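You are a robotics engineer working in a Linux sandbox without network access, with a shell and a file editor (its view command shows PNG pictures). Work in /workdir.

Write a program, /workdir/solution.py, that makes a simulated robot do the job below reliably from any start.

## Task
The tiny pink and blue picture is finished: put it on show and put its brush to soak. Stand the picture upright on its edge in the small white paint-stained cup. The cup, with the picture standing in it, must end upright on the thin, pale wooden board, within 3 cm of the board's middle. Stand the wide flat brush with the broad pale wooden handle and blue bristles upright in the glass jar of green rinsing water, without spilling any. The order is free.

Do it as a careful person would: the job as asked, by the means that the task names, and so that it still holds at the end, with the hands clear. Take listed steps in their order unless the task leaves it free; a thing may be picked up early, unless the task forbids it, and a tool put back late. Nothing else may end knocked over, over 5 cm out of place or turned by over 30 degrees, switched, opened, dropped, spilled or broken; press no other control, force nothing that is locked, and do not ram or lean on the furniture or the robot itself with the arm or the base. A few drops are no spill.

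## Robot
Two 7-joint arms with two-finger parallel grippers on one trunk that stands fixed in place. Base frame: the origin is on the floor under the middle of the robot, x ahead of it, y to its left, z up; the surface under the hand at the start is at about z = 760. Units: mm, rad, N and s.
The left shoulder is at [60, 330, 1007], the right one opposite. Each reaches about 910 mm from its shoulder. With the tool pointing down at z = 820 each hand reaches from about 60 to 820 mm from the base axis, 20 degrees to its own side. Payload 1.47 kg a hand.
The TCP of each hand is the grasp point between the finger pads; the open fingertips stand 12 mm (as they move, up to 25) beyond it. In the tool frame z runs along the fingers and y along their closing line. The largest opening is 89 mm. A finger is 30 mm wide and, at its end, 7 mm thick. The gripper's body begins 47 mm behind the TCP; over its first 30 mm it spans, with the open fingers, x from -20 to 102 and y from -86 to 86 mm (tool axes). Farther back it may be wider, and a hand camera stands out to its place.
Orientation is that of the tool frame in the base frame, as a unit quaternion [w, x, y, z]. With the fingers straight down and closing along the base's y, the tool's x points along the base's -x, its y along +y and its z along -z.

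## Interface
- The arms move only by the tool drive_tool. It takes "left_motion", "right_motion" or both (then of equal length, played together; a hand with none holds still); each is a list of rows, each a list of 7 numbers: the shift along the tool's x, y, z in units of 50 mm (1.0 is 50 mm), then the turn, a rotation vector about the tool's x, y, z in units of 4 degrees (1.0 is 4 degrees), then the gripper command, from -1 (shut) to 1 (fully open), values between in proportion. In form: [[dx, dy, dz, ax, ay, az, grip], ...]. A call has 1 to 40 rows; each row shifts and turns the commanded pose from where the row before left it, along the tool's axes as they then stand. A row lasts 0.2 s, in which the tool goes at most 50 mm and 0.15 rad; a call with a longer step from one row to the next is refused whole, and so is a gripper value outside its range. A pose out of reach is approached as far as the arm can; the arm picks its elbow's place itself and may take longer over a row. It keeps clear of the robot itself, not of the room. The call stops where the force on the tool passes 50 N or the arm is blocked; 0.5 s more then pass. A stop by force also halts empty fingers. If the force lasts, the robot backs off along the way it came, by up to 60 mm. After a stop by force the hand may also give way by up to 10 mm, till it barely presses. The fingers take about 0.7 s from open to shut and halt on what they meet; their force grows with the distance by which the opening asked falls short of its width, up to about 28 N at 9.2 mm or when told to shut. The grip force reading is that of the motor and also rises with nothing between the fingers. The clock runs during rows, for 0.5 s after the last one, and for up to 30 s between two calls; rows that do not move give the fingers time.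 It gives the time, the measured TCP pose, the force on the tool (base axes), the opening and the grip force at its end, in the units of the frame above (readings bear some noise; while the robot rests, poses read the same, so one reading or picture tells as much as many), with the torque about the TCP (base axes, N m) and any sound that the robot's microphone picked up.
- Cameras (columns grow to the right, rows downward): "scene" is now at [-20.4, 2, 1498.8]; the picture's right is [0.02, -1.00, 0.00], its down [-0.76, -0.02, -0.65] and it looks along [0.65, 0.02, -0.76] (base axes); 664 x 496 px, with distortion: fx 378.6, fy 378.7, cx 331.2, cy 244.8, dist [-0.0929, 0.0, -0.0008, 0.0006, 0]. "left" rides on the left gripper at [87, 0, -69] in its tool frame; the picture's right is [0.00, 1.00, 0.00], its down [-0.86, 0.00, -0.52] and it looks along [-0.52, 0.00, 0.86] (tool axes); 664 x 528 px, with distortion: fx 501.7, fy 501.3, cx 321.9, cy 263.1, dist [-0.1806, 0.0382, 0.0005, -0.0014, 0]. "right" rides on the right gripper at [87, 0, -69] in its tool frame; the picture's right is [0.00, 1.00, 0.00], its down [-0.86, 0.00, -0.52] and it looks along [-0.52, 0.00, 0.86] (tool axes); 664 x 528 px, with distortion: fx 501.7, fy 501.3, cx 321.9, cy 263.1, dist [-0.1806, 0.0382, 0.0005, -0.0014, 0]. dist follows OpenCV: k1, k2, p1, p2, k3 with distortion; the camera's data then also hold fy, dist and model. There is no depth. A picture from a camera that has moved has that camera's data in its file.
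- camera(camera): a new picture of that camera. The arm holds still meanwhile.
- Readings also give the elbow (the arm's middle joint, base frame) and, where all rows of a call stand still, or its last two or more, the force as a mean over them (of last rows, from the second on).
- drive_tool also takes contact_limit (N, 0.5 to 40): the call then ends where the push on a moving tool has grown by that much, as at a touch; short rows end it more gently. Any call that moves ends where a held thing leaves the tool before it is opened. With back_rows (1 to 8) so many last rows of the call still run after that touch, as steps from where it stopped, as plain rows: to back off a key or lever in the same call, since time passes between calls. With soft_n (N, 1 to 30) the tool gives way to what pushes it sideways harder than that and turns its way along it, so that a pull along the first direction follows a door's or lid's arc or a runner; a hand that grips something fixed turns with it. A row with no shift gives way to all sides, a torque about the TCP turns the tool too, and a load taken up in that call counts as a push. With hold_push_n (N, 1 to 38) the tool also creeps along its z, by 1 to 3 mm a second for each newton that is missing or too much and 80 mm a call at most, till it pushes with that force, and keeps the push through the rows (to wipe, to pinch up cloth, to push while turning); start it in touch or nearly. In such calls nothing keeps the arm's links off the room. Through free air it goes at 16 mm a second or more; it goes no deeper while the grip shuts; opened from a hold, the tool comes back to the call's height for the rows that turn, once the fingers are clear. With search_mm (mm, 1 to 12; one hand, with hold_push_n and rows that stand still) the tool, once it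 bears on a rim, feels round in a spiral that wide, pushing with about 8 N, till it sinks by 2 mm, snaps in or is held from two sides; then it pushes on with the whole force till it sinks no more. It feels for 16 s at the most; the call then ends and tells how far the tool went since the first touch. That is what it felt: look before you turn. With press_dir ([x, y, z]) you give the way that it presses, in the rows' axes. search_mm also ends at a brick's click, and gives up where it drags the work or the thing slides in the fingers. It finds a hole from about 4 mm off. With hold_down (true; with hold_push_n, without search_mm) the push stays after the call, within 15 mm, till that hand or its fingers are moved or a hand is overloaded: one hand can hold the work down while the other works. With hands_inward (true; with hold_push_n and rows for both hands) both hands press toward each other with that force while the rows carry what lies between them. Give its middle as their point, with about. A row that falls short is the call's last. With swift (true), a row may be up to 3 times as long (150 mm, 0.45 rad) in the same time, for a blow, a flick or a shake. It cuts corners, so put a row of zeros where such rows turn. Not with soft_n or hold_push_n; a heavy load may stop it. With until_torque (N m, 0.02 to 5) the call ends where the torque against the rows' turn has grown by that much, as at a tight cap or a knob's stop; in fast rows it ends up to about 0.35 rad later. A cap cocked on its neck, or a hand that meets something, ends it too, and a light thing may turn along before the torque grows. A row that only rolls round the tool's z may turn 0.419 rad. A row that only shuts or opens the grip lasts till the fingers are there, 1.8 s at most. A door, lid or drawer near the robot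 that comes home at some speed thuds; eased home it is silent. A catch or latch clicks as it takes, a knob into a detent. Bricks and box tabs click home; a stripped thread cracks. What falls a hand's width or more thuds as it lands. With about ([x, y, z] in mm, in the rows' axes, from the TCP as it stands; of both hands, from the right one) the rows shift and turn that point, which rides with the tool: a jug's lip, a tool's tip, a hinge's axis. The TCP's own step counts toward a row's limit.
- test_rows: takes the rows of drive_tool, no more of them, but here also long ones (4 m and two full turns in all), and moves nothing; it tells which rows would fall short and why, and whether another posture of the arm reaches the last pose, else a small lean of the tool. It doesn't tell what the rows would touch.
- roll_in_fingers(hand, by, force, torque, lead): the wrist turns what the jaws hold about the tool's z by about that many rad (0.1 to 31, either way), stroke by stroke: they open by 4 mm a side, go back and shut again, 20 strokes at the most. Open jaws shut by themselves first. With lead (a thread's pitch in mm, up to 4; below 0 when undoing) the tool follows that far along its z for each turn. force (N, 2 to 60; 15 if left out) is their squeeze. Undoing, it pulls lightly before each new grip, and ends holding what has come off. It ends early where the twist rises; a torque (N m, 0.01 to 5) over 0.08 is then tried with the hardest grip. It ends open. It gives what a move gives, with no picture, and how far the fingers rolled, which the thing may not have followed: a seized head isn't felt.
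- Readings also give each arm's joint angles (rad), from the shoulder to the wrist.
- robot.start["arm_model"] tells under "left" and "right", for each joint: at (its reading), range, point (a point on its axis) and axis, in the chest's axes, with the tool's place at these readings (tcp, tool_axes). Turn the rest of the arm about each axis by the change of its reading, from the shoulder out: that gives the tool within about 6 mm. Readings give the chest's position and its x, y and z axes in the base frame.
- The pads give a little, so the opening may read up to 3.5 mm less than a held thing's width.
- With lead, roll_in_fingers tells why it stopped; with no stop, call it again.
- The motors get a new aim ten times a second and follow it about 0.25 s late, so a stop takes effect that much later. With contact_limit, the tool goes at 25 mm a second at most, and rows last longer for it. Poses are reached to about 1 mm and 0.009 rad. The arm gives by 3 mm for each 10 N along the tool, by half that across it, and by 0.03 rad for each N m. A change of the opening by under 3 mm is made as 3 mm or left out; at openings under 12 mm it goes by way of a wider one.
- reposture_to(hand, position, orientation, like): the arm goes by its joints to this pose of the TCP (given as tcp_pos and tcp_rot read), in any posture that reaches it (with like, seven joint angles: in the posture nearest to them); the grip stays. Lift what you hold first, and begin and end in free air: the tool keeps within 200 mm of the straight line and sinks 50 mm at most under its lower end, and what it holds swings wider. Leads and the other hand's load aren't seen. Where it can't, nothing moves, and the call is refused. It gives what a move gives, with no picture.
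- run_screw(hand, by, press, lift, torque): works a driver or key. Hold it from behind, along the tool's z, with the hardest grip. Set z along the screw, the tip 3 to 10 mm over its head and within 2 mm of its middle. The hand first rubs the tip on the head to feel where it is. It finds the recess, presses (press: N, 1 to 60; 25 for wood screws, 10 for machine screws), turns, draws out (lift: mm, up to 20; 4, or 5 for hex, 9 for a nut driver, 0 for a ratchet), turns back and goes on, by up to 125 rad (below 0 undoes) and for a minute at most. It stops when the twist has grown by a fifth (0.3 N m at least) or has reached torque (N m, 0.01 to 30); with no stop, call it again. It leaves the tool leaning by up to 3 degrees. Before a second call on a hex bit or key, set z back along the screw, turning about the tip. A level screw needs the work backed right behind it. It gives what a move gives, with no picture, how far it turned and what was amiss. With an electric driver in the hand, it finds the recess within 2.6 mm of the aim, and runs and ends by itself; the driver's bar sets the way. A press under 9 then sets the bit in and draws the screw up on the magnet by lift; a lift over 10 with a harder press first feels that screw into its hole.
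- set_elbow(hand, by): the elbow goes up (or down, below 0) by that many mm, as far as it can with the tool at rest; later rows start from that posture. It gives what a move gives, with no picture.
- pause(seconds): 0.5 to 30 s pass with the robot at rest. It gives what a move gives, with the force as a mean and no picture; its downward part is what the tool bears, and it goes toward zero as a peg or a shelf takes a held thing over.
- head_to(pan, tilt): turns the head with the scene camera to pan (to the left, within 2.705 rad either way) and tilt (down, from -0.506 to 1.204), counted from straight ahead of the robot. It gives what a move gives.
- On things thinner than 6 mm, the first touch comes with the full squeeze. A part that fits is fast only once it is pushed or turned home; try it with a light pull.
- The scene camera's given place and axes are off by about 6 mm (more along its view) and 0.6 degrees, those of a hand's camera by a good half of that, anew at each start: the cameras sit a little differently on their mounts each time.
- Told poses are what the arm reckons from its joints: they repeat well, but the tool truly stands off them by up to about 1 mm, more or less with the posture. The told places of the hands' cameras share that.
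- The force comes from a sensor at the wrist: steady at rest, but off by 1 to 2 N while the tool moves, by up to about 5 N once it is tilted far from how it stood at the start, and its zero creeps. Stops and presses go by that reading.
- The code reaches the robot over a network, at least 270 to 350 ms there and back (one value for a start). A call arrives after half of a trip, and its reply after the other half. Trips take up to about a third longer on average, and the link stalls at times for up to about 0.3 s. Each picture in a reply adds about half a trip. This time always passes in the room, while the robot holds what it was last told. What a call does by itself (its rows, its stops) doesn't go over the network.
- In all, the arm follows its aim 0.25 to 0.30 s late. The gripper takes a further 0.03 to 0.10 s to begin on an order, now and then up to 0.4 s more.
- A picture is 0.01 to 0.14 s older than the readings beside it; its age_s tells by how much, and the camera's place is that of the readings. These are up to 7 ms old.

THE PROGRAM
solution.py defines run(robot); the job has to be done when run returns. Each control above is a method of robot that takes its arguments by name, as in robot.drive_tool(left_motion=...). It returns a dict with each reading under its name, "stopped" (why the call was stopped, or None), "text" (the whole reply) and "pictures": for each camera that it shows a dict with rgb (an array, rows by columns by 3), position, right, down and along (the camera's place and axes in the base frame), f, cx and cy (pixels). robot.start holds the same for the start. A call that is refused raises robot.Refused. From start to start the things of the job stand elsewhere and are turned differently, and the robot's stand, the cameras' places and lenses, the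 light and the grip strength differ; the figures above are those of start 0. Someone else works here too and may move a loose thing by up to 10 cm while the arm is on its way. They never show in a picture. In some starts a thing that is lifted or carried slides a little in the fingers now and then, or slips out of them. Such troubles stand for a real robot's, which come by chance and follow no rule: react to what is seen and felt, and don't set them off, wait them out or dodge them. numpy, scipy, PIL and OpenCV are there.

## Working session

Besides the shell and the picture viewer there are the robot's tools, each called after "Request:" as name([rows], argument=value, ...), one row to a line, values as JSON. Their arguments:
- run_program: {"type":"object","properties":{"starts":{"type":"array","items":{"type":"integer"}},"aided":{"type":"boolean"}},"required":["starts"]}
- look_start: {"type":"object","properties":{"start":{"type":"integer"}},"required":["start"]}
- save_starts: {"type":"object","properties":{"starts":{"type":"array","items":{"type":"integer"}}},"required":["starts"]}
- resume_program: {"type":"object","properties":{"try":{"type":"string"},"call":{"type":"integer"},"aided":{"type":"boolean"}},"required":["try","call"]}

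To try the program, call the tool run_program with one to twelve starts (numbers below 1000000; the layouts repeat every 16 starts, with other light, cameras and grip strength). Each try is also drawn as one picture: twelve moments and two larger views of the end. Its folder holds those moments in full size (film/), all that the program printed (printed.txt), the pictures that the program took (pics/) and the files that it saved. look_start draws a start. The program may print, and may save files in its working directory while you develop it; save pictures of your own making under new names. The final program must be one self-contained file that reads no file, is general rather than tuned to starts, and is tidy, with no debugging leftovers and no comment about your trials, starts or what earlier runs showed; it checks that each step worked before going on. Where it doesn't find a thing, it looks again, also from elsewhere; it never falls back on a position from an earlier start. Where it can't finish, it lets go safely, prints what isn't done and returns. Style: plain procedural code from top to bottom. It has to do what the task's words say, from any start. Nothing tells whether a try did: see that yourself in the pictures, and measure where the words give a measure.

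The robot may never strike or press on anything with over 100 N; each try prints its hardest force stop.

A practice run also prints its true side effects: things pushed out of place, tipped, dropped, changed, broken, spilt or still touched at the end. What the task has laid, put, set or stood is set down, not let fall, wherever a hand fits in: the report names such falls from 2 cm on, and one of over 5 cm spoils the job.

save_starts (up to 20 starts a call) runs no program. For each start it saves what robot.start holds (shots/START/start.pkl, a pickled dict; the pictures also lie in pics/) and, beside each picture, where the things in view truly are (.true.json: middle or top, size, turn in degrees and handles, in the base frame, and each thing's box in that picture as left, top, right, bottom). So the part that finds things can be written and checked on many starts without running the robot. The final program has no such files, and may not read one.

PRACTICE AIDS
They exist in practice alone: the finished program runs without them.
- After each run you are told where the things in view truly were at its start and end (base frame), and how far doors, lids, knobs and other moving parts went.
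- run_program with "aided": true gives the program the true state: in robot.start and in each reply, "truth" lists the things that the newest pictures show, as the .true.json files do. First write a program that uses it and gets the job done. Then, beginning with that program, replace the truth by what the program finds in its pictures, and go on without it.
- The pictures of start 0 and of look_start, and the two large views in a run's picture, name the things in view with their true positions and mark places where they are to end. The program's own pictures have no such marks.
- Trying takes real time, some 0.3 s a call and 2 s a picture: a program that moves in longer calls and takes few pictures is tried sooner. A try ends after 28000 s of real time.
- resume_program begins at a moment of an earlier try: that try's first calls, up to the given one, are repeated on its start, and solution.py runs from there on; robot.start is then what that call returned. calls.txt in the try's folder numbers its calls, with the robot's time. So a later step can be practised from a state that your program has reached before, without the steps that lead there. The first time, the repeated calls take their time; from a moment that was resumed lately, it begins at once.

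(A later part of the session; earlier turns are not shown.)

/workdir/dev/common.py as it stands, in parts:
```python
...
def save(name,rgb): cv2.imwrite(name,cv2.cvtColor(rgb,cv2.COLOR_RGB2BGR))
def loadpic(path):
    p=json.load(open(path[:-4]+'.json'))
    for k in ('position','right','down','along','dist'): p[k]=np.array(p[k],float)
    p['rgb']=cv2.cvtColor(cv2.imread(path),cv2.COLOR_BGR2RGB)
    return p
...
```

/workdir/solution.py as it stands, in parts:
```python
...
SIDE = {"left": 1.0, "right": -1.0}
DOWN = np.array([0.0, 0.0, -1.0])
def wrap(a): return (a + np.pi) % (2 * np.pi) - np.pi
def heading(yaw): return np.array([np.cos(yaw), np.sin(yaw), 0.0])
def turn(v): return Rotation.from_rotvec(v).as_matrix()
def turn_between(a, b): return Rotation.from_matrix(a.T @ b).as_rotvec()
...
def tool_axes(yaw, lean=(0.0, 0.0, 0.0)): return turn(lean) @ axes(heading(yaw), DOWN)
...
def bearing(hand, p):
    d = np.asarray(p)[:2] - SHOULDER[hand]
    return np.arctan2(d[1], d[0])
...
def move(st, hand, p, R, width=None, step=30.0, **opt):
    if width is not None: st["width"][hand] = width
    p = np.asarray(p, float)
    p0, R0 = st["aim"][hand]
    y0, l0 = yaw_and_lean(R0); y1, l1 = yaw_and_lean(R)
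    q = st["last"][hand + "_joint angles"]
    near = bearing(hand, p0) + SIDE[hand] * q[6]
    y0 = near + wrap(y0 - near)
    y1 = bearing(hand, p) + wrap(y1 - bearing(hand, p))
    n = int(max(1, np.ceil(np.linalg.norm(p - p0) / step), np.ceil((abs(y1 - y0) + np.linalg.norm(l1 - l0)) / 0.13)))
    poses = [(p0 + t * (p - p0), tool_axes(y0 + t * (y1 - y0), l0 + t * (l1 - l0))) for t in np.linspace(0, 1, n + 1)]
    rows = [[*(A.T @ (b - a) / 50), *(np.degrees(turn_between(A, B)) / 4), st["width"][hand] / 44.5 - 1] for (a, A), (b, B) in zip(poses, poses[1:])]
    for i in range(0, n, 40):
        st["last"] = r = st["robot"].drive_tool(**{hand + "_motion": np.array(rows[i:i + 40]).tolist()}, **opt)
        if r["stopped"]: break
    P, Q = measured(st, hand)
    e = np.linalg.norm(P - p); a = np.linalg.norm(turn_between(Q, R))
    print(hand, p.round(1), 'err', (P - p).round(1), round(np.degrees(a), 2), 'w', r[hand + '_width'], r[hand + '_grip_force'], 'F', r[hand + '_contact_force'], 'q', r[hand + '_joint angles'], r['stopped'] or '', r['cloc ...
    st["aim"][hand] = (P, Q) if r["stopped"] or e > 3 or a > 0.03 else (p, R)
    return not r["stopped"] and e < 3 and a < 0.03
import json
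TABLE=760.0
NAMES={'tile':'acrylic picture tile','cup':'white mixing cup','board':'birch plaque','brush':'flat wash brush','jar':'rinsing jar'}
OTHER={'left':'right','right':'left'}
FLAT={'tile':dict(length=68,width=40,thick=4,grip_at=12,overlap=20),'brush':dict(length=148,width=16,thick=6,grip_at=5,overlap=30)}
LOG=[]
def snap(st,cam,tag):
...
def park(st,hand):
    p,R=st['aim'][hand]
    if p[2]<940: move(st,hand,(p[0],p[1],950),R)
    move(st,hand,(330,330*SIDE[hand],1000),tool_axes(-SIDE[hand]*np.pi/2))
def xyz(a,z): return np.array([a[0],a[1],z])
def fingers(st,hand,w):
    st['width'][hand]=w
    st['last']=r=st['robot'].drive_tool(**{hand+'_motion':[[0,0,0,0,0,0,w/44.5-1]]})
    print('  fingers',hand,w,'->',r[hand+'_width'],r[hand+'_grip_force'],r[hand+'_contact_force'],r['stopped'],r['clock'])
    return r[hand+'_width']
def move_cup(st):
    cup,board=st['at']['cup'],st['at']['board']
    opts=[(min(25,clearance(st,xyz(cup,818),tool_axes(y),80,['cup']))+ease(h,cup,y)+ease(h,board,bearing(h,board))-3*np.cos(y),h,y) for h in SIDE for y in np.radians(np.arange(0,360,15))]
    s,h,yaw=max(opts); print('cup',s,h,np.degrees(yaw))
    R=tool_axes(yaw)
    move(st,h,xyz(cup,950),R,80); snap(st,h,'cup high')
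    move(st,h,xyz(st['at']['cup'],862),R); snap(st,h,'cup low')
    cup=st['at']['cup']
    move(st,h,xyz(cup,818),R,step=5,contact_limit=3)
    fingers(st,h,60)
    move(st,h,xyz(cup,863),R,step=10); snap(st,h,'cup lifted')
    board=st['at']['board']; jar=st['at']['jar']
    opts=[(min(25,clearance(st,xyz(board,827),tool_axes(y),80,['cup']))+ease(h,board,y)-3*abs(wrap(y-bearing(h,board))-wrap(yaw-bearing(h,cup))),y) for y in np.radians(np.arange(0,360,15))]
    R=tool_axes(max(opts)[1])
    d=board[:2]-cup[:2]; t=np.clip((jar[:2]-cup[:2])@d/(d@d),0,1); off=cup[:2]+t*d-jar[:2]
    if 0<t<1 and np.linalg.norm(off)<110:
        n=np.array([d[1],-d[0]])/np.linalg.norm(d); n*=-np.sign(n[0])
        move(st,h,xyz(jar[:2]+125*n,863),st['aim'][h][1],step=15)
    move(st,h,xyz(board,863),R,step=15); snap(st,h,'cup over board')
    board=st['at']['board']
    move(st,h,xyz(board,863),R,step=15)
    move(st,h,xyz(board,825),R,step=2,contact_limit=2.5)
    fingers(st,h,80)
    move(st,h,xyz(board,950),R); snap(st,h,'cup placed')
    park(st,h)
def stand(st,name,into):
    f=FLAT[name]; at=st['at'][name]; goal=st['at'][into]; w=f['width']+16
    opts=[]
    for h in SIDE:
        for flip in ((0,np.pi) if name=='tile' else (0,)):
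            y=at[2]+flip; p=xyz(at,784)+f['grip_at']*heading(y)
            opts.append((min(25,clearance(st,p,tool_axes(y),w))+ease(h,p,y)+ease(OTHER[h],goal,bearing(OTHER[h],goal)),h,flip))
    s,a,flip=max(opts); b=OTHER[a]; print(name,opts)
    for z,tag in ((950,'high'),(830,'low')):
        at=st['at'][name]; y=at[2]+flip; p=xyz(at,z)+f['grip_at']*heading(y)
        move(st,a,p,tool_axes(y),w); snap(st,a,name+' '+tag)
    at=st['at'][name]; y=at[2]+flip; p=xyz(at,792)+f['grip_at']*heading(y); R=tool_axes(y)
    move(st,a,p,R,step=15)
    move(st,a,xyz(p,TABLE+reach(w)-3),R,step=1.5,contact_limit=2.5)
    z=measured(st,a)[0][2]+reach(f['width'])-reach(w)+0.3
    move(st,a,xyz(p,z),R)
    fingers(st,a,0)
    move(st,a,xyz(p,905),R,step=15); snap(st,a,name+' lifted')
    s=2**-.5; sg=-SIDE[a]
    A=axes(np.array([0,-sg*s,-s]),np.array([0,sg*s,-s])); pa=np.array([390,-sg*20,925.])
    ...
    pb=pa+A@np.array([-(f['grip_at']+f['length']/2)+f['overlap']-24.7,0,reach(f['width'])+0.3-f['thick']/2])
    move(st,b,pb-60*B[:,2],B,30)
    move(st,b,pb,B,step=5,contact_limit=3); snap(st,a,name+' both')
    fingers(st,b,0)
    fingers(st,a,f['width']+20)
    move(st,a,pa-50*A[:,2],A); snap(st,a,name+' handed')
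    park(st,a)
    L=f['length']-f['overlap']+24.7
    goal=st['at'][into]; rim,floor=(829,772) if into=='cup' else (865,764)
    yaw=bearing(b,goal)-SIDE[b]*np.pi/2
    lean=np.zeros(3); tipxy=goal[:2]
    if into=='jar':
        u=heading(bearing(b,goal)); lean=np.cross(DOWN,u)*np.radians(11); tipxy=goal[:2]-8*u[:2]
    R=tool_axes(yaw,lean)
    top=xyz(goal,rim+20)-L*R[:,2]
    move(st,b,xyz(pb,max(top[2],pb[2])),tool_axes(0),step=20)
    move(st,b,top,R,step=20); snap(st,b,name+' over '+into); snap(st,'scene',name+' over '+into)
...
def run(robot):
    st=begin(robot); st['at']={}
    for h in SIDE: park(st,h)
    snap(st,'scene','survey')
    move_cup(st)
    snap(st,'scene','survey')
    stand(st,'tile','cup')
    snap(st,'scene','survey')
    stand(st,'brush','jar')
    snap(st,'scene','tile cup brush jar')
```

View /workdir/runs/005_start0/film.png

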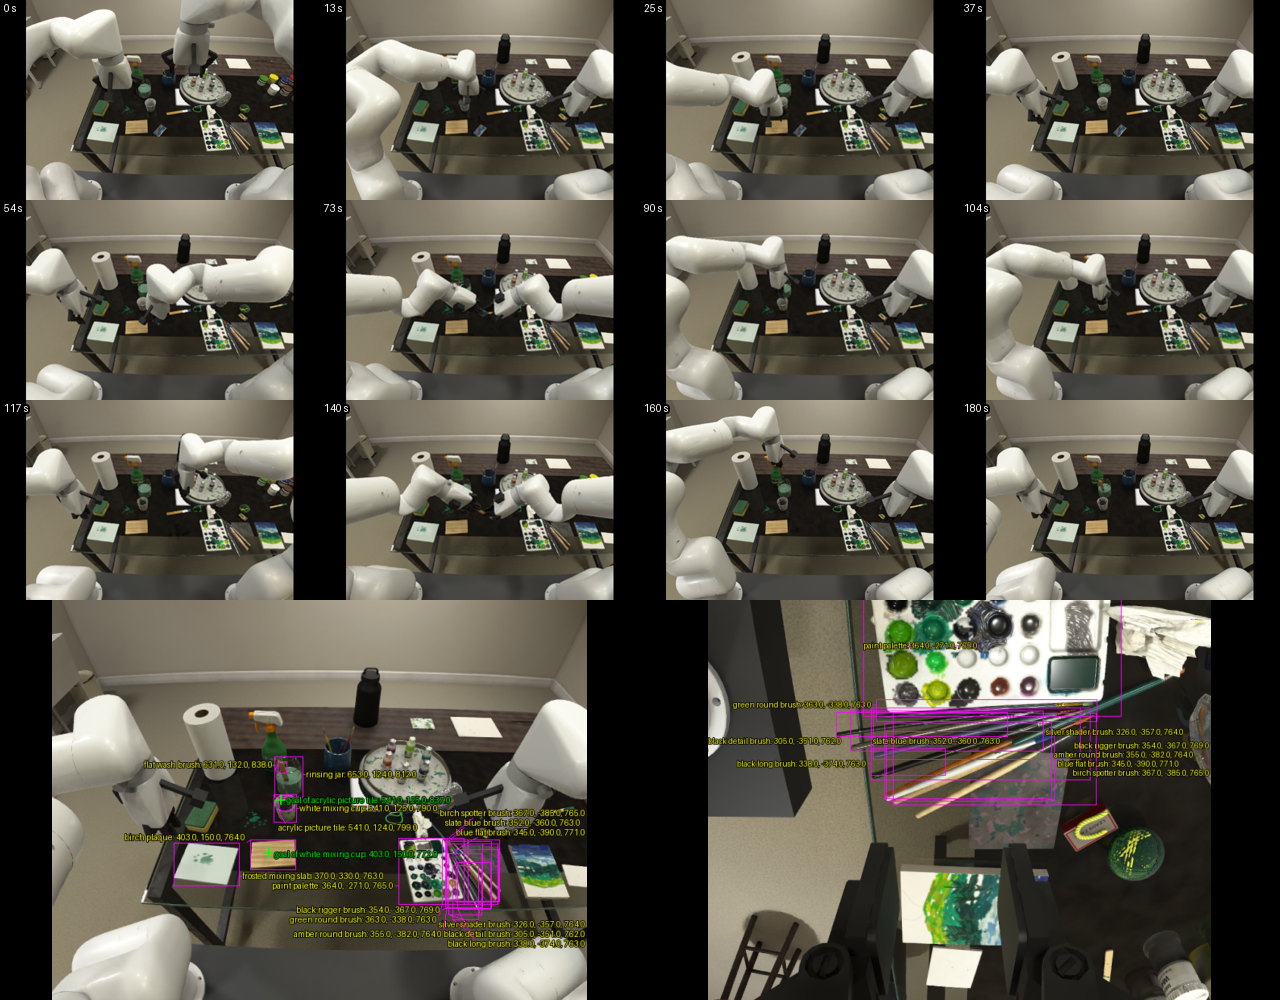

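```bash
cd /workdir; python3 - <<'E'
s=open('solution.py').read()
s=s.replace("import json\n","import json\nLOGF=open('log.txt','w')\ndef print(*a):\n    LOGF.write(' '.join(map(str,a))+'\\n'); LOGF.flush()\n")
s=s.replace("""if r["stopped"] or e > 3 or a > 0.03 else (p, R)""","""if r["stopped"] or e > 3 or a > 0.03 else (p + 0.5 * (P - p), R @ turn(0.5 * turn_between(R, Q)))""")
s=s.replace("""    move(st,h,xyz(cup,950),R,80); snap(st,h,'cup high')
    move(st,h,xyz(st['at']['cup'],862),R); snap(st,h,'cup low')
    cup=st['at']['cup']
    move(st,h,xyz(cup,818),R,step=5,contact_limit=3)
    fingers(st,h,60)
""","""    move(st,h,xyz(cup,950),R,80); snap(st,h,'cup high')
    move(st,h,xyz(st['at']['cup'],950),tool_axes(bearing(h,cup)+wrap(yaw-bearing(h,cup))*0.1),80); snap(st,h,'cup high2')
    move(st,h,xyz(st['at']['cup'],950),R,80)
    for i in range(3):
        cup=st['at']['cup']
        move(st,h,xyz(cup,862),R); snap(st,h,'cup low')
        if np.linalg.norm(cup[:2]-st['at']['cup'][:2])<3: break
        move(st,h,xyz(cup,920),R); move(st,h,xyz(st['at']['cup'],920),R)
    move(st,h,xyz(cup,818),R,step=5,contact_limit=3)
    fingers(st,h,60)
""")
s=s.replace("""    at=st['at'][name]; y=at[2]+flip; p=xyz(at,792)""","""    if np.linalg.norm(at[:2]-st['at'][name][:2])>3:
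        move(st,a,xyz(p,900),tool_axes(y))
        at=st['at'][name]; y=at[2]+flip; p=xyz(at,900)+f['grip_at']*heading(y)
        move(st,a,p,tool_axes(y)); move(st,a,xyz(p,830),tool_axes(y)); snap(st,a,name+' low')
    at=st['at'][name]; y=at[2]+flip; p=xyz(at,792)""")
s=s.replace("rim,floor=(829,772) if into=='cup' else (865,764)","rim,floor=(829,772) if into=='cup' else (865,765)")
s=s.replace("""    for h in SIDE: park(st,h)
    snap(st,'scene','survey')
""","""    for h in SIDE: park(st,h)
    snap(st,'scene','survey')
    for h in SIDE:
        move(st,h,(300,230*SIDE[h],1080),tool_axes(np.radians(-SIDE[h]*140),np.cross(DOWN,heading(np.radians(-SIDE[h]*40)))*0.1)); snap(st,h,'survey')
    for h in SIDE: park(st,h)
    snap(st,'scene','survey')
""")
s=s.replace("    snap(st,'scene','tile cup brush jar')","    snap(st,'scene','tile cup brush jar board')")
s=s.replace("print(name,opts)","print(name,a,flip,s)")
open('solution.py','w').write(s)
E
cat > dev/show.sh <<'E'
#!/bin/bash
sed -E 's/ q \[[^]]*\]//; s/stopped in row ([0-9]+) \([a-z]+ hand\): the force on the tool changed.*got/TOUCH \1/' $1/log.txt | cut -c1-${2:-200}
E
chmod +x dev/show.sh
```

```text
(no output)
```

Request:
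run_program(starts=[1,3,7,11], aided=true)

```text
start 1: the program ran to its end; ended at 196 s after 103 calls; force stops 0; side effects: none; picture: runs/006_start1/film.png
truly, at the start (base frame, mm): acrylic picture tile middle [367.0, 37.0, 762.0], turned -53.0 degrees; white mixing cup middle [478.0, -18.0, 790.0], turned -77.0 degrees; birch plaque middle [523.0, 242.0, 764.0], turned 107.0 degrees; flat wash brush middle [280.0, -86.0, 763.0], turned 172.0 degrees; rinsing jar middle [524.0, 92.0, 812.0], turned -42.0 degrees; slate bottle cap middle [612.0, -184.0, 857.0], turned -110.0 degrees; crumpled paper wad middle [447.0, -226.0, 780.0], turned -90.0 degrees; paint palette middle [314.0, -221.0, 765.0], turned -86.0 degrees; green yarn loop middle [485.0, -154.0, 765.0]; water mister trigger middle [700.0, 271.0, 940.0], turned to -0.0 degrees (shut 0.0, open 20.0); navy bottle cap middle [625.0, -251.0, 857.0], turned -50.0 degrees; frosted mixing slab middle [320.0, 380.0, 763.0], turned -95.0 degrees; teal filbert brush middle [409.0, -282.0, 766.0], turned 25.0 degrees; rust bottle cap middle [662.0, -139.0, 857.0], turned -170.0 degrees; slate paint bottle middle [612.0, -184.0, 821.0], turned -110.0 degrees; blue pencil middle [506.0, -213.0, 763.0], turned 98.0 degrees
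truly, at the end (base frame, mm): acrylic picture tile middle [438.0, 10.0, 762.0], turned -47.0 degrees; white mixing cup middle [523.0, 242.0, 799.0], turned -46.0 degrees; birch plaque middle [523.0, 242.0, 764.0], turned 107.0 degrees; flat wash brush middle [503.0, 103.0, 838.0], turned -28.0 degrees; rinsing jar middle [524.0, 92.0, 812.0], turned -42.0 degrees; blue flat brush middle [295.0, -340.0, 771.0], turned 24.0 degrees; black rigger brush middle [304.0, -317.0, 769.0], turned 19.0 degrees; birch spotter brush middle [317.0, -335.0, 765.0], turned 26.0 degrees; amber round brush middle [305.0, -332.0, 764.0], turned 26.0 degrees; cream liner brush middle [324.0, -349.0, 764.0], turned 32.0 degrees; slate blue brush middle [302.0, -310.0, 763.0], turned 14.0 degrees; green round brush middle [313.0, -288.0, 763.0], turned 4.0 degrees; black long brush middle [288.0, -324.0, 763.0], turned 19.0 degrees; frosted mixing slab middle [320.0, 380.0, 763.0], turned -95.0 degrees; silver shader brush middle [276.0, -307.0, 764.0], turned 12.0 degrees; grey mixing plate middle [345.0, -385.0, 760.0], turned -90.0 degrees
truly, parts that move: water mister trigger turns from 0 (shut) to 20 (open) degrees: -0 at the start, -0 to -0 on the way, -0 at the end

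start 3: the program ran to its end; ended at 203 s after 102 calls; force stops 0; side effects: none; picture: runs/006_start3/film.png
truly, at the start (base frame, mm): acrylic picture tile middle [541.0, 18.0, 762.0], turned 90.0 degrees; white mixing cup middle [637.0, 50.0, 790.0], turned -63.0 degrees; birch plaque middle [437.0, -1.0, 764.0], turned 97.0 degrees; flat wash brush middle [489.0, -99.0, 763.0], turned 171.0 degrees; rinsing jar middle [535.0, 265.0, 812.0], turned 8.0 degrees; paint palette middle [364.0, -271.0, 765.0], turned -86.0 degrees; crumpled paper wad middle [497.0, -276.0, 780.0], turned -90.0 degrees; green yarn loop middle [535.0, -204.0, 765.0]; green round brush middle [363.0, -338.0, 763.0], turned 4.0 degrees; teal filbert brush middle [459.0, -332.0, 766.0], turned 25.0 degrees; frosted mixing slab middle [370.0, 330.0, 763.0], turned -95.0 degrees; slate bottle cap middle [662.0, -234.0, 857.0], turned -110.0 degrees; slate blue brush middle [352.0, -360.0, 763.0], turned 14.0 degrees; silver shader brush middle [326.0, -357.0, 764.0], turned 12.0 degrees; black rigger brush middle [354.0, -367.0, 769.0], turned 19.0 degrees; black detail brush middle [305.0, -351.0, 762.0], turned 8.0 degrees
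truly, at the end (base frame, mm): acrylic picture tile middle [439.0, -1.0, 808.0], turned 131.0 degrees; white mixing cup middle [438.0, -1.0, 799.0], turned -78.0 degrees; birch plaque middle [437.0, -1.0, 764.0], turned 97.0 degrees; flat wash brush middle [511.0, 267.0, 838.0], turned -8.0 degrees; rinsing jar middle [535.0, 265.0, 812.0], turned 8.0 degrees; black rigger brush middle [354.0, -367.0, 769.0], turned 19.0 degrees; blue flat brush middle [345.0, -390.0, 771.0], turned 24.0 degrees; green round brush middle [363.0, -338.0, 763.0], turned 4.0 degrees; silver shader brush middle [326.0, -357.0, 764.0], turned 12.0 degrees; slate blue brush middle [352.0, -360.0, 763.0], turned 14.0 degrees; frosted mixing slab middle [370.0, 330.0, 763.0], turned -95.0 degrees; black detail brush middle [305.0, -351.0, 762.0], turned 8.0 degrees; black long brush middle [338.0, -374.0, 763.0], turned 19.0 degrees; amber round brush middle [355.0, -382.0, 764.0], turned 26.0 degrees; birch spotter brush middle [367.0, -385.0, 765.0], turned 26.0 degrees; paint palette middle [364.0, -271.0, 765.0], turned -86.0 degrees
truly, parts that move: water mister trigger turns from 0 (shut) to 20 (open) degrees: -0 at the start, -0 to -0 on the way, -0 at the end

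start 7: the program ran to its end; ended at 216 s after 107 calls; force stops 0; side effects: none; picture: runs/006_start7/film.png
truly, at the start (base frame, mm): acrylic picture tile middle [358.0, 44.0, 762.0], turned 64.0 degrees; white mixing cup middle [639.0, -45.0, 790.0], turned 97.0 degrees; birch plaque middle [336.0, 194.0, 764.0], turned 167.0 degrees; flat wash brush middle [489.0, -40.0, 763.0], turned -53.0 degrees; rinsing jar middle [639.0, 66.0, 812.0], turned 139.0 degrees; paint palette middle [364.0, -271.0, 765.0], turned -86.0 degrees; crumpled paper wad middle [497.0, -276.0, 780.0], turned -90.0 degrees; green yarn loop middle [535.0, -204.0, 765.0]; frosted mixing slab middle [370.0, 330.0, 763.0], turned -95.0 degrees; slate bottle cap middle [662.0, -234.0, 857.0], turned -110.0 degrees; green round brush middle [363.0, -338.0, 763.0], turned 4.0 degrees; teal filbert brush middle [459.0, -332.0, 766.0], turned 25.0 degrees; slate blue brush middle [352.0, -360.0, 763.0], turned 14.0 degrees; black rigger brush middle [354.0, -367.0, 769.0], turned 19.0 degrees; silver shader brush middle [326.0, -357.0, 764.0], turned 12.0 degrees; blue pencil middle [556.0, -263.0, 763.0], turned 98.0 degrees
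truly, at the end (base frame, mm): acrylic picture tile middle [349.0, 184.0, 808.0], turned 63.0 degrees; white mixing cup middle [349.0, 183.0, 799.0], turned 127.0 degrees; birch plaque middle [336.0, 194.0, 764.0], turned 167.0 degrees; flat wash brush middle [618.0, 77.0, 838.0], turned -24.0 degrees; rinsing jar middle [639.0, 66.0, 812.0], turned 139.0 degrees; black rigger brush middle [354.0, -367.0, 769.0], turned 19.0 degrees; blue flat brush middle [345.0, -390.0, 771.0], turned 24.0 degrees; green round brush middle [363.0, -338.0, 763.0], turned 4.0 degrees; silver shader brush middle [326.0, -357.0, 764.0], turned 12.0 degrees; slate blue brush middle [352.0, -360.0, 763.0], turned 14.0 degrees; black detail brush middle [305.0, -351.0, 762.0], turned 8.0 degrees; frosted mixing slab middle [370.0, 330.0, 763.0], turned -95.0 degrees; black long brush middle [338.0, -374.0, 763.0], turned 19.0 degrees; amber round brush middle [355.0, -382.0, 764.0], turned 26.0 degrees; birch spotter brush middle [367.0, -385.0, 765.0], turned 26.0 degrees; paint palette middle [364.0, -271.0, 765.0], turned -86.0 degrees
truly, parts that move: water mister trigger turns from 0 (shut) to 20 (open) degrees: -0 at the start, -0 to -0 on the way, -0 at the end

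start 11: the program ran to its end; ended at 199 s after 101 calls; force stops 0; side effects: none; picture: runs/006_start11/film.png
truly, at the start (base frame, mm): acrylic picture tile middle [345.0, -81.0, 762.0], turned -151.0 degrees; white mixing cup middle [461.0, -176.0, 790.0], turned -30.0 degrees; birch plaque middle [558.0, -13.0, 764.0], turned 76.0 degrees; flat wash brush middle [247.0, -140.0, 763.0], turned -81.0 degrees; rinsing jar middle [598.0, 153.0, 812.0], turned -115.0 degrees; water mister trigger middle [700.0, 171.0, 940.0], turned to -0.0 degrees (shut 0.0, open 20.0); paint palette middle [314.0, -321.0, 765.0], turned -86.0 degrees; crumpled paper wad middle [447.0, -326.0, 780.0], turned -90.0 degrees; slate bottle cap middle [612.0, -284.0, 857.0], turned -110.0 degrees; green yarn loop middle [485.0, -254.0, 765.0]; frosted mixing slab middle [320.0, 280.0, 763.0], turned -95.0 degrees; green round brush middle [313.0, -388.0, 763.0], turned 4.0 degrees; teal filbert brush middle [409.0, -382.0, 766.0], turned 25.0 degrees; blue pencil middle [505.0, -313.0, 763.0], turned 98.0 degrees; grey crochet hook middle [514.0, -303.0, 763.0], turned 101.0 degrees; slate blue brush middle [302.0, -410.0, 763.0], turned 14.0 degrees
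truly, at the end (base frame, mm): acrylic picture tile middle [557.0, -16.0, 808.0], turned -125.0 degrees; white mixing cup middle [557.0, -16.0, 799.0], turned -14.0 degrees; birch plaque middle [558.0, -13.0, 764.0], turned 76.0 degrees; flat wash brush middle [299.0, -100.0, 763.0], turned -81.0 degrees; rinsing jar middle [598.0, 153.0, 812.0], turned -115.0 degrees; paint palette middle [314.0, -321.0, 765.0], turned -86.0 degrees; frosted mixing slab middle [320.0, 280.0, 763.0], turned -95.0 degrees; green round brush middle [313.0, -388.0, 763.0], turned 4.0 degrees; teal filbert brush middle [409.0, -382.0, 766.0], turned 25.0 degrees; black rigger brush middle [304.0, -417.0, 769.0], turned 19.0 degrees; slate blue brush middle [302.0, -410.0, 763.0], turned 14.0 degrees; crumpled paper wad middle [447.0, -326.0, 780.0], turned -90.0 degrees; blue flat brush middle [295.0, -440.0, 771.0], turned 24.0 degrees; silver shader brush middle [276.0, -407.0, 764.0], turned 12.0 degrees; amber round brush middle [305.0, -432.0, 764.0], turned 26.0 degrees; black long brush middle [288.0, -424.0, 763.0], turned 19.0 degrees
truly, parts that move: water mister trigger turns from 0 (shut) to 20 (open) degrees: -0 at the start, -0 to -0 on the way, -0 at the end
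```

```bash
cd /workdir; dev/show.sh runs/006_start1 | grep -A24 "^tile" | grep -v "^left\|^right.*[0-9]$ZZ" | head -14; echo ======; dev/show.sh runs/006_start11 | grep -A22 "^brush" | cut -c1-170; echo =====;  dev/show.sh runs/006_start7 | grep -A26 "^cup"| cut -c1-170; echo; for s in 1 3 7 11; do grep -h "stopped" runs/006_start$s/log.txt | grep -v "changed by as much" | cut -c1-400; dev/show.sh runs/006_start$s | grep "^tip\|released"; done
```

```text
tile right 0 15.612665069415904
  snap right tile high {'tile': ([367.0, 37.0, 762.0], 0, [760.0, 764.0])}
  snap right tile low {'tile': ([367.0, 37.0, 762.0], 0, [760.0, 764.0])}
  fingers right 0 -> 0.0 17.2 [0.1, 0.2, 1.1] None 72.7
  moved tile [367.   37.   -1.9] [438.0, 10.0, 762.0]
  snap right tile lifted {'tile': ([438.0, 10.0, 762.0], 0, [760.0, 764.0])}
  snap right tile offered {'tile': ([438.0, 10.0, 762.0], 0, [760.0, 764.0])}
  snap right tile both {'tile': ([438.0, 10.0, 762.0], 0, [760.0, 764.0])}
  fingers left 0 -> 0.0 16.1 [-0.5, 0.6, 0.4] None 88.7
  fingers right 60 -> 60.5 0.1 [-0.5, 0.4, 0.5] None 90.4
  snap right tile handed {'tile': ([438.0, 10.0, 762.0], 0, [760.0, 764.0])}
  snap left tile over cup {'tile': ([438.0, 10.0, 762.0], 0, [760.0, 764.0]), 'cup': ([523.0, 242.0, 799.0], 0, [769.0, 829.0])}
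======
brush right 0 16.69984396301031
right [ 247.8 -144.9  950. ] err [0.7 0.3 0.4] 0.27 w 31.8 0.1 F [0.0, 0.0, 0.2]  135.5
  snap right brush high {'brush': ([247.0, -140.0, 763.0], 0, [760.0, 766.0])}
right [ 247.8 -144.9  830. ] err [-0.1  0.5  0.1] 0.08 w 31.8 0.0 F [-0.3, -0.1, 0.5]  137.8
  snap right brush low {'brush': ([247.0, -140.0, 763.0], 0, [760.0, 766.0])}
right [ 247.8 -144.9  792. ] err [0.2 0.1 0.3] 0.18 w 31.8 0.1 F [-0.4, -0.2, 0.2]  139.8
right [ 247.8 -144.9  781.1] err [0.2 0.3 4.2] 0.18 w 31.8 0.3 F [-0.3, -0.5, 0.8] TOUCH 7 142.1
right [ 247.8 -144.9  786.3] err [ 0.2 -0.5  0.3] 0.33 w 31.8 0.0 F [-0.5, 0.0, 0.4]  143.2
  fingers right 0 -> 0.0 22.2 [-0.4, -0.1, 0.1] None 144.4
right [ 247.8 -144.9  905. ] err [ 0.4 -0.2 -0.1] 0.42 w 0.0 22.2 F [-0.5, -0.2, 0.0]  146.9
  moved brush [ 247.  -140.    -1.4] [299.0, -100.0, 763.0]
  snap right brush lifted {'brush': ([299.0, -100.0, 763.0], 0, [760.0, 766.0])}
right [390. -20. 925.] err [ 0.   0.  -0.8] 0.27 w 0.0 21.8 F [-1.2, 1.1, -0.1]  150.2
  snap right brush offered {'brush': ([299.0, -100.0, 763.0], 0, [760.0, 766.0])}
left [ 390.    90.2 1003.9] err [ 1.7 -0.1  0.7] 0.62 w 30.0 0.1 F [0.2, 0.1, -0.5]  155.4
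left [390.   47.7 961.5] err [ 0.3  0.2 -0.2] 0.41 w 30.0 0.0 F [0.4, 0.5, 0.0]  158.8
  snap right brush both {'brush': ([299.0, -100.0, 763.0], 0, [760.0, 766.0])}
  fingers left 0 -> 0.0 22.6 [0.5, 0.4, 0.1] None 160.8
  fingers right 36 -> 35.9 0.1 [-0.9, 0.9, -0.1] None 162.1
right [390.  -55.4 960.4] err [-0.4 -0.9 -0.1] 0.3 w 35.9 0.0 F [-0.9, 1.1, -0.6]  163.3
  snap right brush handed {'brush': ([299.0, -100.0, 763.0], 0, [760.0, 766.0])}
right [ 330. -330. 1000.] err [ 0.8 -0.3  0.4] 0.16 w 35.9 0.1 F [-0.4, -0.2, 0.2]  170.9
left [ 390.    47.7 1025.1] err [0.3 0.2 0.2] 0.28 w 0.0 21.9 F [0.5, 0.5, -0.1]  173.1
=====
cup -11.796042064981815 right 150.0
right [639. -45. 950.] err [-0.4  0.5 -0.4] 0.48 w 79.9 0.0 F [0.0, -0.1, -0.2]  23.4
  snap right cup high {'cup': ([639.0, -45.0, 790.0], 0, [760.0, 820.0])}
right [639. -45. 950.] err [ 0.1  0.8 -0.8] 0.13 w 79.9 0.0 F [0.0, 0.0, 0.0]  28.0
  snap right cup high2 {'cup': ([639.0, -45.0, 790.0], 0, [760.0, 820.0])}
right [639. -45. 950.] err [-0.6  0.5  0.1] 0.62 w 79.9 0.1 F [0.3, -0.3, -0.3]  32.5
right [639. -45. 862.] err [-0.1  0.  -1.2] 0.27 w 79.9 0.0 F [0.3, -0.4, -0.3]  34.3
  moved cup [639.  -45.    1.7] [573.0, -23.0, 790.0]
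  snap right cup low {'cup': ([573.0, -23.0, 790.0], 0, [760.0, 820.0])}
right [639. -45. 920.] err [0.1 0.1 0. ] 0.29 w 79.9 0.0 F [0.1, -0.2, 0.0]  36.3
right [573. -23. 920.] err [-0.3  0.  -0.5] 0.2 w 79.9 0.1 F [0.2, -0.1, -0.2]  37.9
right [573. -23. 862.] err [0. 0. 0.] 0.2 w 79.9 0.1 F [0.5, -0.5, -0.7]  39.3
  snap right cup low {'cup': ([573.0, -23.0, 790.0], 0, [760.0, 820.0])}
right [573. -23. 818.] err [ 0.1 -0.2  0.3] 0.2 w 79.9 0.1 F [0.1, -0.4, 0.0]  42.7
  fingers right 60 -> 61.9 4.2 [0.4, -0.4, 0.7] None 44.0
right [573. -23. 863.] err [-0.1 -0.7  0.5] 0.27 w 61.9 3.4 F [0.2, 0.0, -0.9]  45.9
  snap right cup lifted {'cup': ([573.0, -23.0, 835.0], 0, [805.0, 865.0])}
right [336. 194. 863.] err [ 12.5 -11.4  -0.3] 1.4 w 61.9 4.1 F [0.2, -0.2, -0.2]  51.9
  moved cup [573.  -23.    1.7] [349.0, 183.0, 835.0]
  snap right cup over board {'cup': ([349.0, 183.0, 835.0], 0, [805.0, 865.0]), 'board': ([336.0, 194.0, 764.0], 0, [760.0, 769.0])}
right [336. 194. 863.] err [ 12.8 -11.4   0.1] 1.5 w 61.9 4.6 F [0.1, -0.1, 0.0]  53.6
right [336. 194. 825.] err [ 11.7 -11.4  37.1] 1.5 w 61.9 4.3 F [0.3, -0.2, -0.1]  58.8
  fingers right 80 -> 80.4 0.0 [0.3, 0.0, -0.1] None 60.1
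right [336. 194. 950.] err [ 11.7 -11.4 -87.9] 1.5 w 80.4 0.0 F [0.2, -0.2, -0.2]  61.2
  snap right cup placed {'cup': ([348.0, 183.0, 799.0], 0, [769.0, 829.0])}
right [347.7 182.6 950. ] err [  0.4  -0.6 -69.3] 0.0 w 80.4 0.0 F [0.1, 0.1, 0.3]  63.3
right [ 330. -330. 1000.] err [-0.4  0.   0.1] 0.35 w 80.4 0.0 F [0.1, 0.1, 0.1]  68.0

tip [523.1 241.6 765.5]
  snap left tile released cup {'tile': ([438.0, 10.0, 762.0], 0, [760.0, 764.0]), 'cup': ([523.0, 242.0, 799.0], 0, [769.0, 829.0])}
tip [516.52725732  95.27308784 765.32180092]
  snap left brush released jar {'brush': ([503.0, 103.0, 838.0], 103, [765.0, 911.0]), 'jar': ([524.0, 92.0, 812.0], 0, [760.0, 865.0])}
tip [ 4.383e+02 -6.000e-01  7.734e+02]
  snap right tile released cup {'tile': ([439.0, -1.0, 808.0], 90, [754.0, 862.0]), 'cup': ([438.0, -1.0, 799.0], 0, [769.0, 829.0])}
tip [526.67703241 266.00840609 765.02180092]
  snap left brush released jar {'brush': ([511.0, 267.0, 838.0], 102, [765.0, 911.0]), 'jar': ([535.0, 265.0, 812.0], 0, [760.0, 865.0])}
tip [347.5 182.8 774.4]
  snap left tile released cup {'tile': ([349.0, 184.0, 808.0], 90, [754.0, 862.0]), 'cup': ([349.0, 183.0, 799.0], 0, [769.0, 829.0])}
tip [631.77465705  69.30378332 764.62180092]
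  snap left brush released jar {'brush': ([618.0, 77.0, 838.0], 103, [765.0, 911.0]), 'jar': ([639.0, 66.0, 812.0], 0, [760.0, 865.0])}
tip [559.7 -13.7 772.3]
  snap left tile released cup {'tile': ([557.0, -16.0, 808.0], 90, [754.0, 862.0]), 'cup': ([557.0, -16.0, 799.0], 0, [769.0, 829.0])}
tip [589.06462528 156.19063443 759.92180092]
  snap left brush released jar {'brush': ([299.0, -100.0, 763.0], 0, [760.0, 766.0]), 'jar': ([598.0, 153.0, 812.0], 0, [760.0, 865.0])}
```

```bash
cd /workdir; cat >> dev/common.py <<'E'
import glob,os
def runpics(d):
    L=json.load(open(d+'/log.json')); fs=[f for f in sorted(glob.glob(d+'/pics/*.png')) if not os.path.basename(f).startswith('000_')]
    fs.sort(key=lambda f:int(os.path.basename(f).split('_')[0]))
    assert len(fs)==len(L),(len(fs),len(L))
    return list(zip(fs,L))
def sheet(ims,out,cols=4,w=332,labels=None):
    h=int(w*528/664); W=np.zeros((h*((len(ims)+cols-1)//cols),w*cols,3),np.uint8)
    for i,im in enumerate(ims):
        s=min(w/im.shape[1],h/im.shape[0]); im=cv2.resize(im,None,fx=s,fy=s,interpolation=cv2.INTER_AREA)[:h,:w]
        if labels: cv2.putText(im,labels[i],(3,12),0,0.4,(255,255,0),1)
        W[(i//cols)*h:(i//cols)*h+im.shape[0],(i%cols)*w:(i%cols)*w+im.shape[1]]=im
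    save(out,W)
E
python3 - <<'E'
import sys; sys.path.insert(0,'dev')
from common import *
P=[(f,l) for f,l in runpics('runs/006_start3') if l['tag'] not in ('cup high2','tile lifted','brush lifted','brush offered','cup lifted','brush both','tile in cup','brush in jar')][1:]
P=[p for p in P if not (p[1]['cam']=='scene' and p[1]['tag']=='survey')]
sheet([loadpic(f)['rgb'] for f,l in P],'dev/m4.png',cols=5,w=300,labels=[l['cam'][0]+' '+l['tag'] for f,l in P])
E
```

```text
(no output)
```

View /workdir/dev/m4.png

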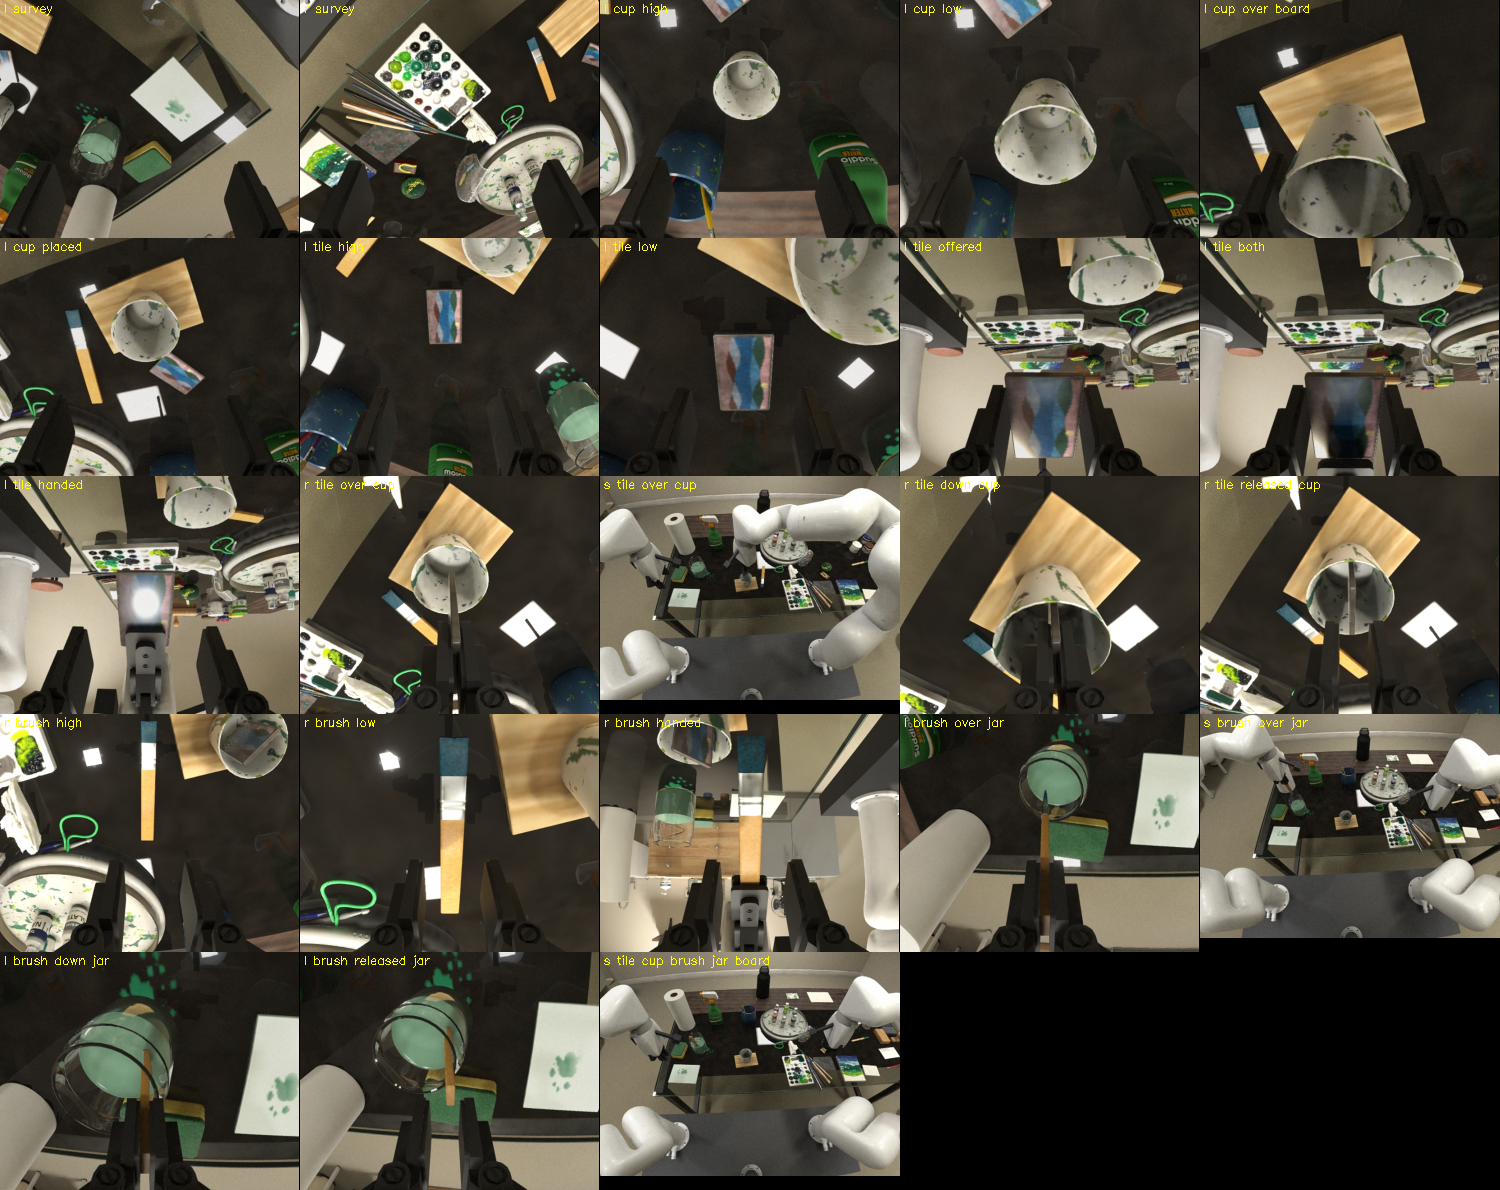

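Request:
save_starts(starts=[16,17,18,19,20,21,22,23,24,25,26,27,28,29,30,31,32,33,34,35])

```text
shots/16: start.pkl, pics/000_scene.true.json, pics/000_right.true.json, pics/000_left.true.json
shots/17: start.pkl, pics/000_scene.true.json, pics/000_right.true.json, pics/000_left.true.json
shots/18: start.pkl, pics/000_scene.true.json, pics/000_right.true.json, pics/000_left.true.json
shots/19: start.pkl, pics/000_scene.true.json, pics/000_right.true.json, pics/000_left.true.json
shots/20: start.pkl, pics/000_scene.true.json, pics/000_right.true.json, pics/000_left.true.json
shots/21: start.pkl, pics/000_scene.true.json, pics/000_right.true.json, pics/000_left.true.json
shots/22: start.pkl, pics/000_scene.true.json, pics/000_right.true.json, pics/000_left.true.json
shots/23: start.pkl, pics/000_scene.true.json, pics/000_right.true.json, pics/000_left.true.json
shots/24: start.pkl, pics/000_scene.true.json, pics/000_right.true.json, pics/000_left.true.json
shots/25: start.pkl, pics/000_scene.true.json, pics/000_right.true.json, pics/000_left.true.json
shots/26: start.pkl, pics/000_scene.true.json, pics/000_right.true.json, pics/000_left.true.json
shots/27: start.pkl, pics/000_scene.true.json, pics/000_right.true.json, pics/000_left.true.json
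shots/28: start.pkl, pics/000_scene.true.json, pics/000_right.true.json, pics/000_left.true.json
shots/29: start.pkl, pics/000_scene.true.json, pics/000_right.true.json, pics/000_left.true.json
shots/30: start.pkl, pics/000_scene.true.json, pics/000_right.true.json, pics/000_left.true.json
shots/31: start.pkl, pics/000_scene.true.json, pics/000_right.true.json, pics/000_left.true.json
shots/32: start.pkl, pics/000_scene.true.json, pics/000_right.true.json, pics/000_left.true.json
shots/33: start.pkl, pics/000_scene.true.json, pics/000_right.true.json, pics/000_left.true.json
shots/34: start.pkl, pics/000_scene.true.json, pics/000_right.true.json, pics/000_left.true.json
shots/35: start.pkl, pics/000_scene.true.json, pics/000_right.true.json, pics/000_left.true.json
```

Request:
save_starts(starts=[36,37,38,39,40,41,42,43,44,45,46,47,48,49,50,51,52,53,54,55])

```text
shots/36: start.pkl, pics/000_scene.true.json, pics/000_right.true.json, pics/000_left.true.json
shots/37: start.pkl, pics/000_scene.true.json, pics/000_right.true.json, pics/000_left.true.json
shots/38: start.pkl, pics/000_scene.true.json, pics/000_right.true.json, pics/000_left.true.json
shots/39: start.pkl, pics/000_scene.true.json, pics/000_right.true.json, pics/000_left.true.json
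shots/40: start.pkl, pics/000_scene.true.json, pics/000_right.true.json, pics/000_left.true.json
shots/41: start.pkl, pics/000_scene.true.json, pics/000_right.true.json, pics/000_left.true.json
shots/42: start.pkl, pics/000_scene.true.json, pics/000_right.true.json, pics/000_left.true.json
shots/43: start.pkl, pics/000_scene.true.json, pics/000_right.true.json, pics/000_left.true.json
shots/44: start.pkl, pics/000_scene.true.json, pics/000_right.true.json, pics/000_left.true.json
shots/45: start.pkl, pics/000_scene.true.json, pics/000_right.true.json, pics/000_left.true.json
shots/46: start.pkl, pics/000_scene.true.json, pics/000_right.true.json, pics/000_left.true.json
shots/47: start.pkl, pics/000_scene.true.json, pics/000_right.true.json, pics/000_left.true.json
shots/48: start.pkl, pics/000_scene.true.json, pics/000_right.true.json, pics/000_left.true.json
shots/49: start.pkl, pics/000_scene.true.json, pics/000_right.true.json, pics/000_left.true.json
shots/50: start.pkl, pics/000_scene.true.json, pics/000_right.true.json, pics/000_left.true.json
shots/51: start.pkl, pics/000_scene.true.json, pics/000_right.true.json, pics/000_left.true.json
shots/52: start.pkl, pics/000_scene.true.json, pics/000_right.true.json, pics/000_left.true.json
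shots/53: start.pkl, pics/000_scene.true.json, pics/000_right.true.json, pics/000_left.true.json
shots/54: start.pkl, pics/000_scene.true.json, pics/000_right.true.json, pics/000_left.true.json
shots/55: start.pkl, pics/000_scene.true.json, pics/000_right.true.json, pics/000_left.true.json
```

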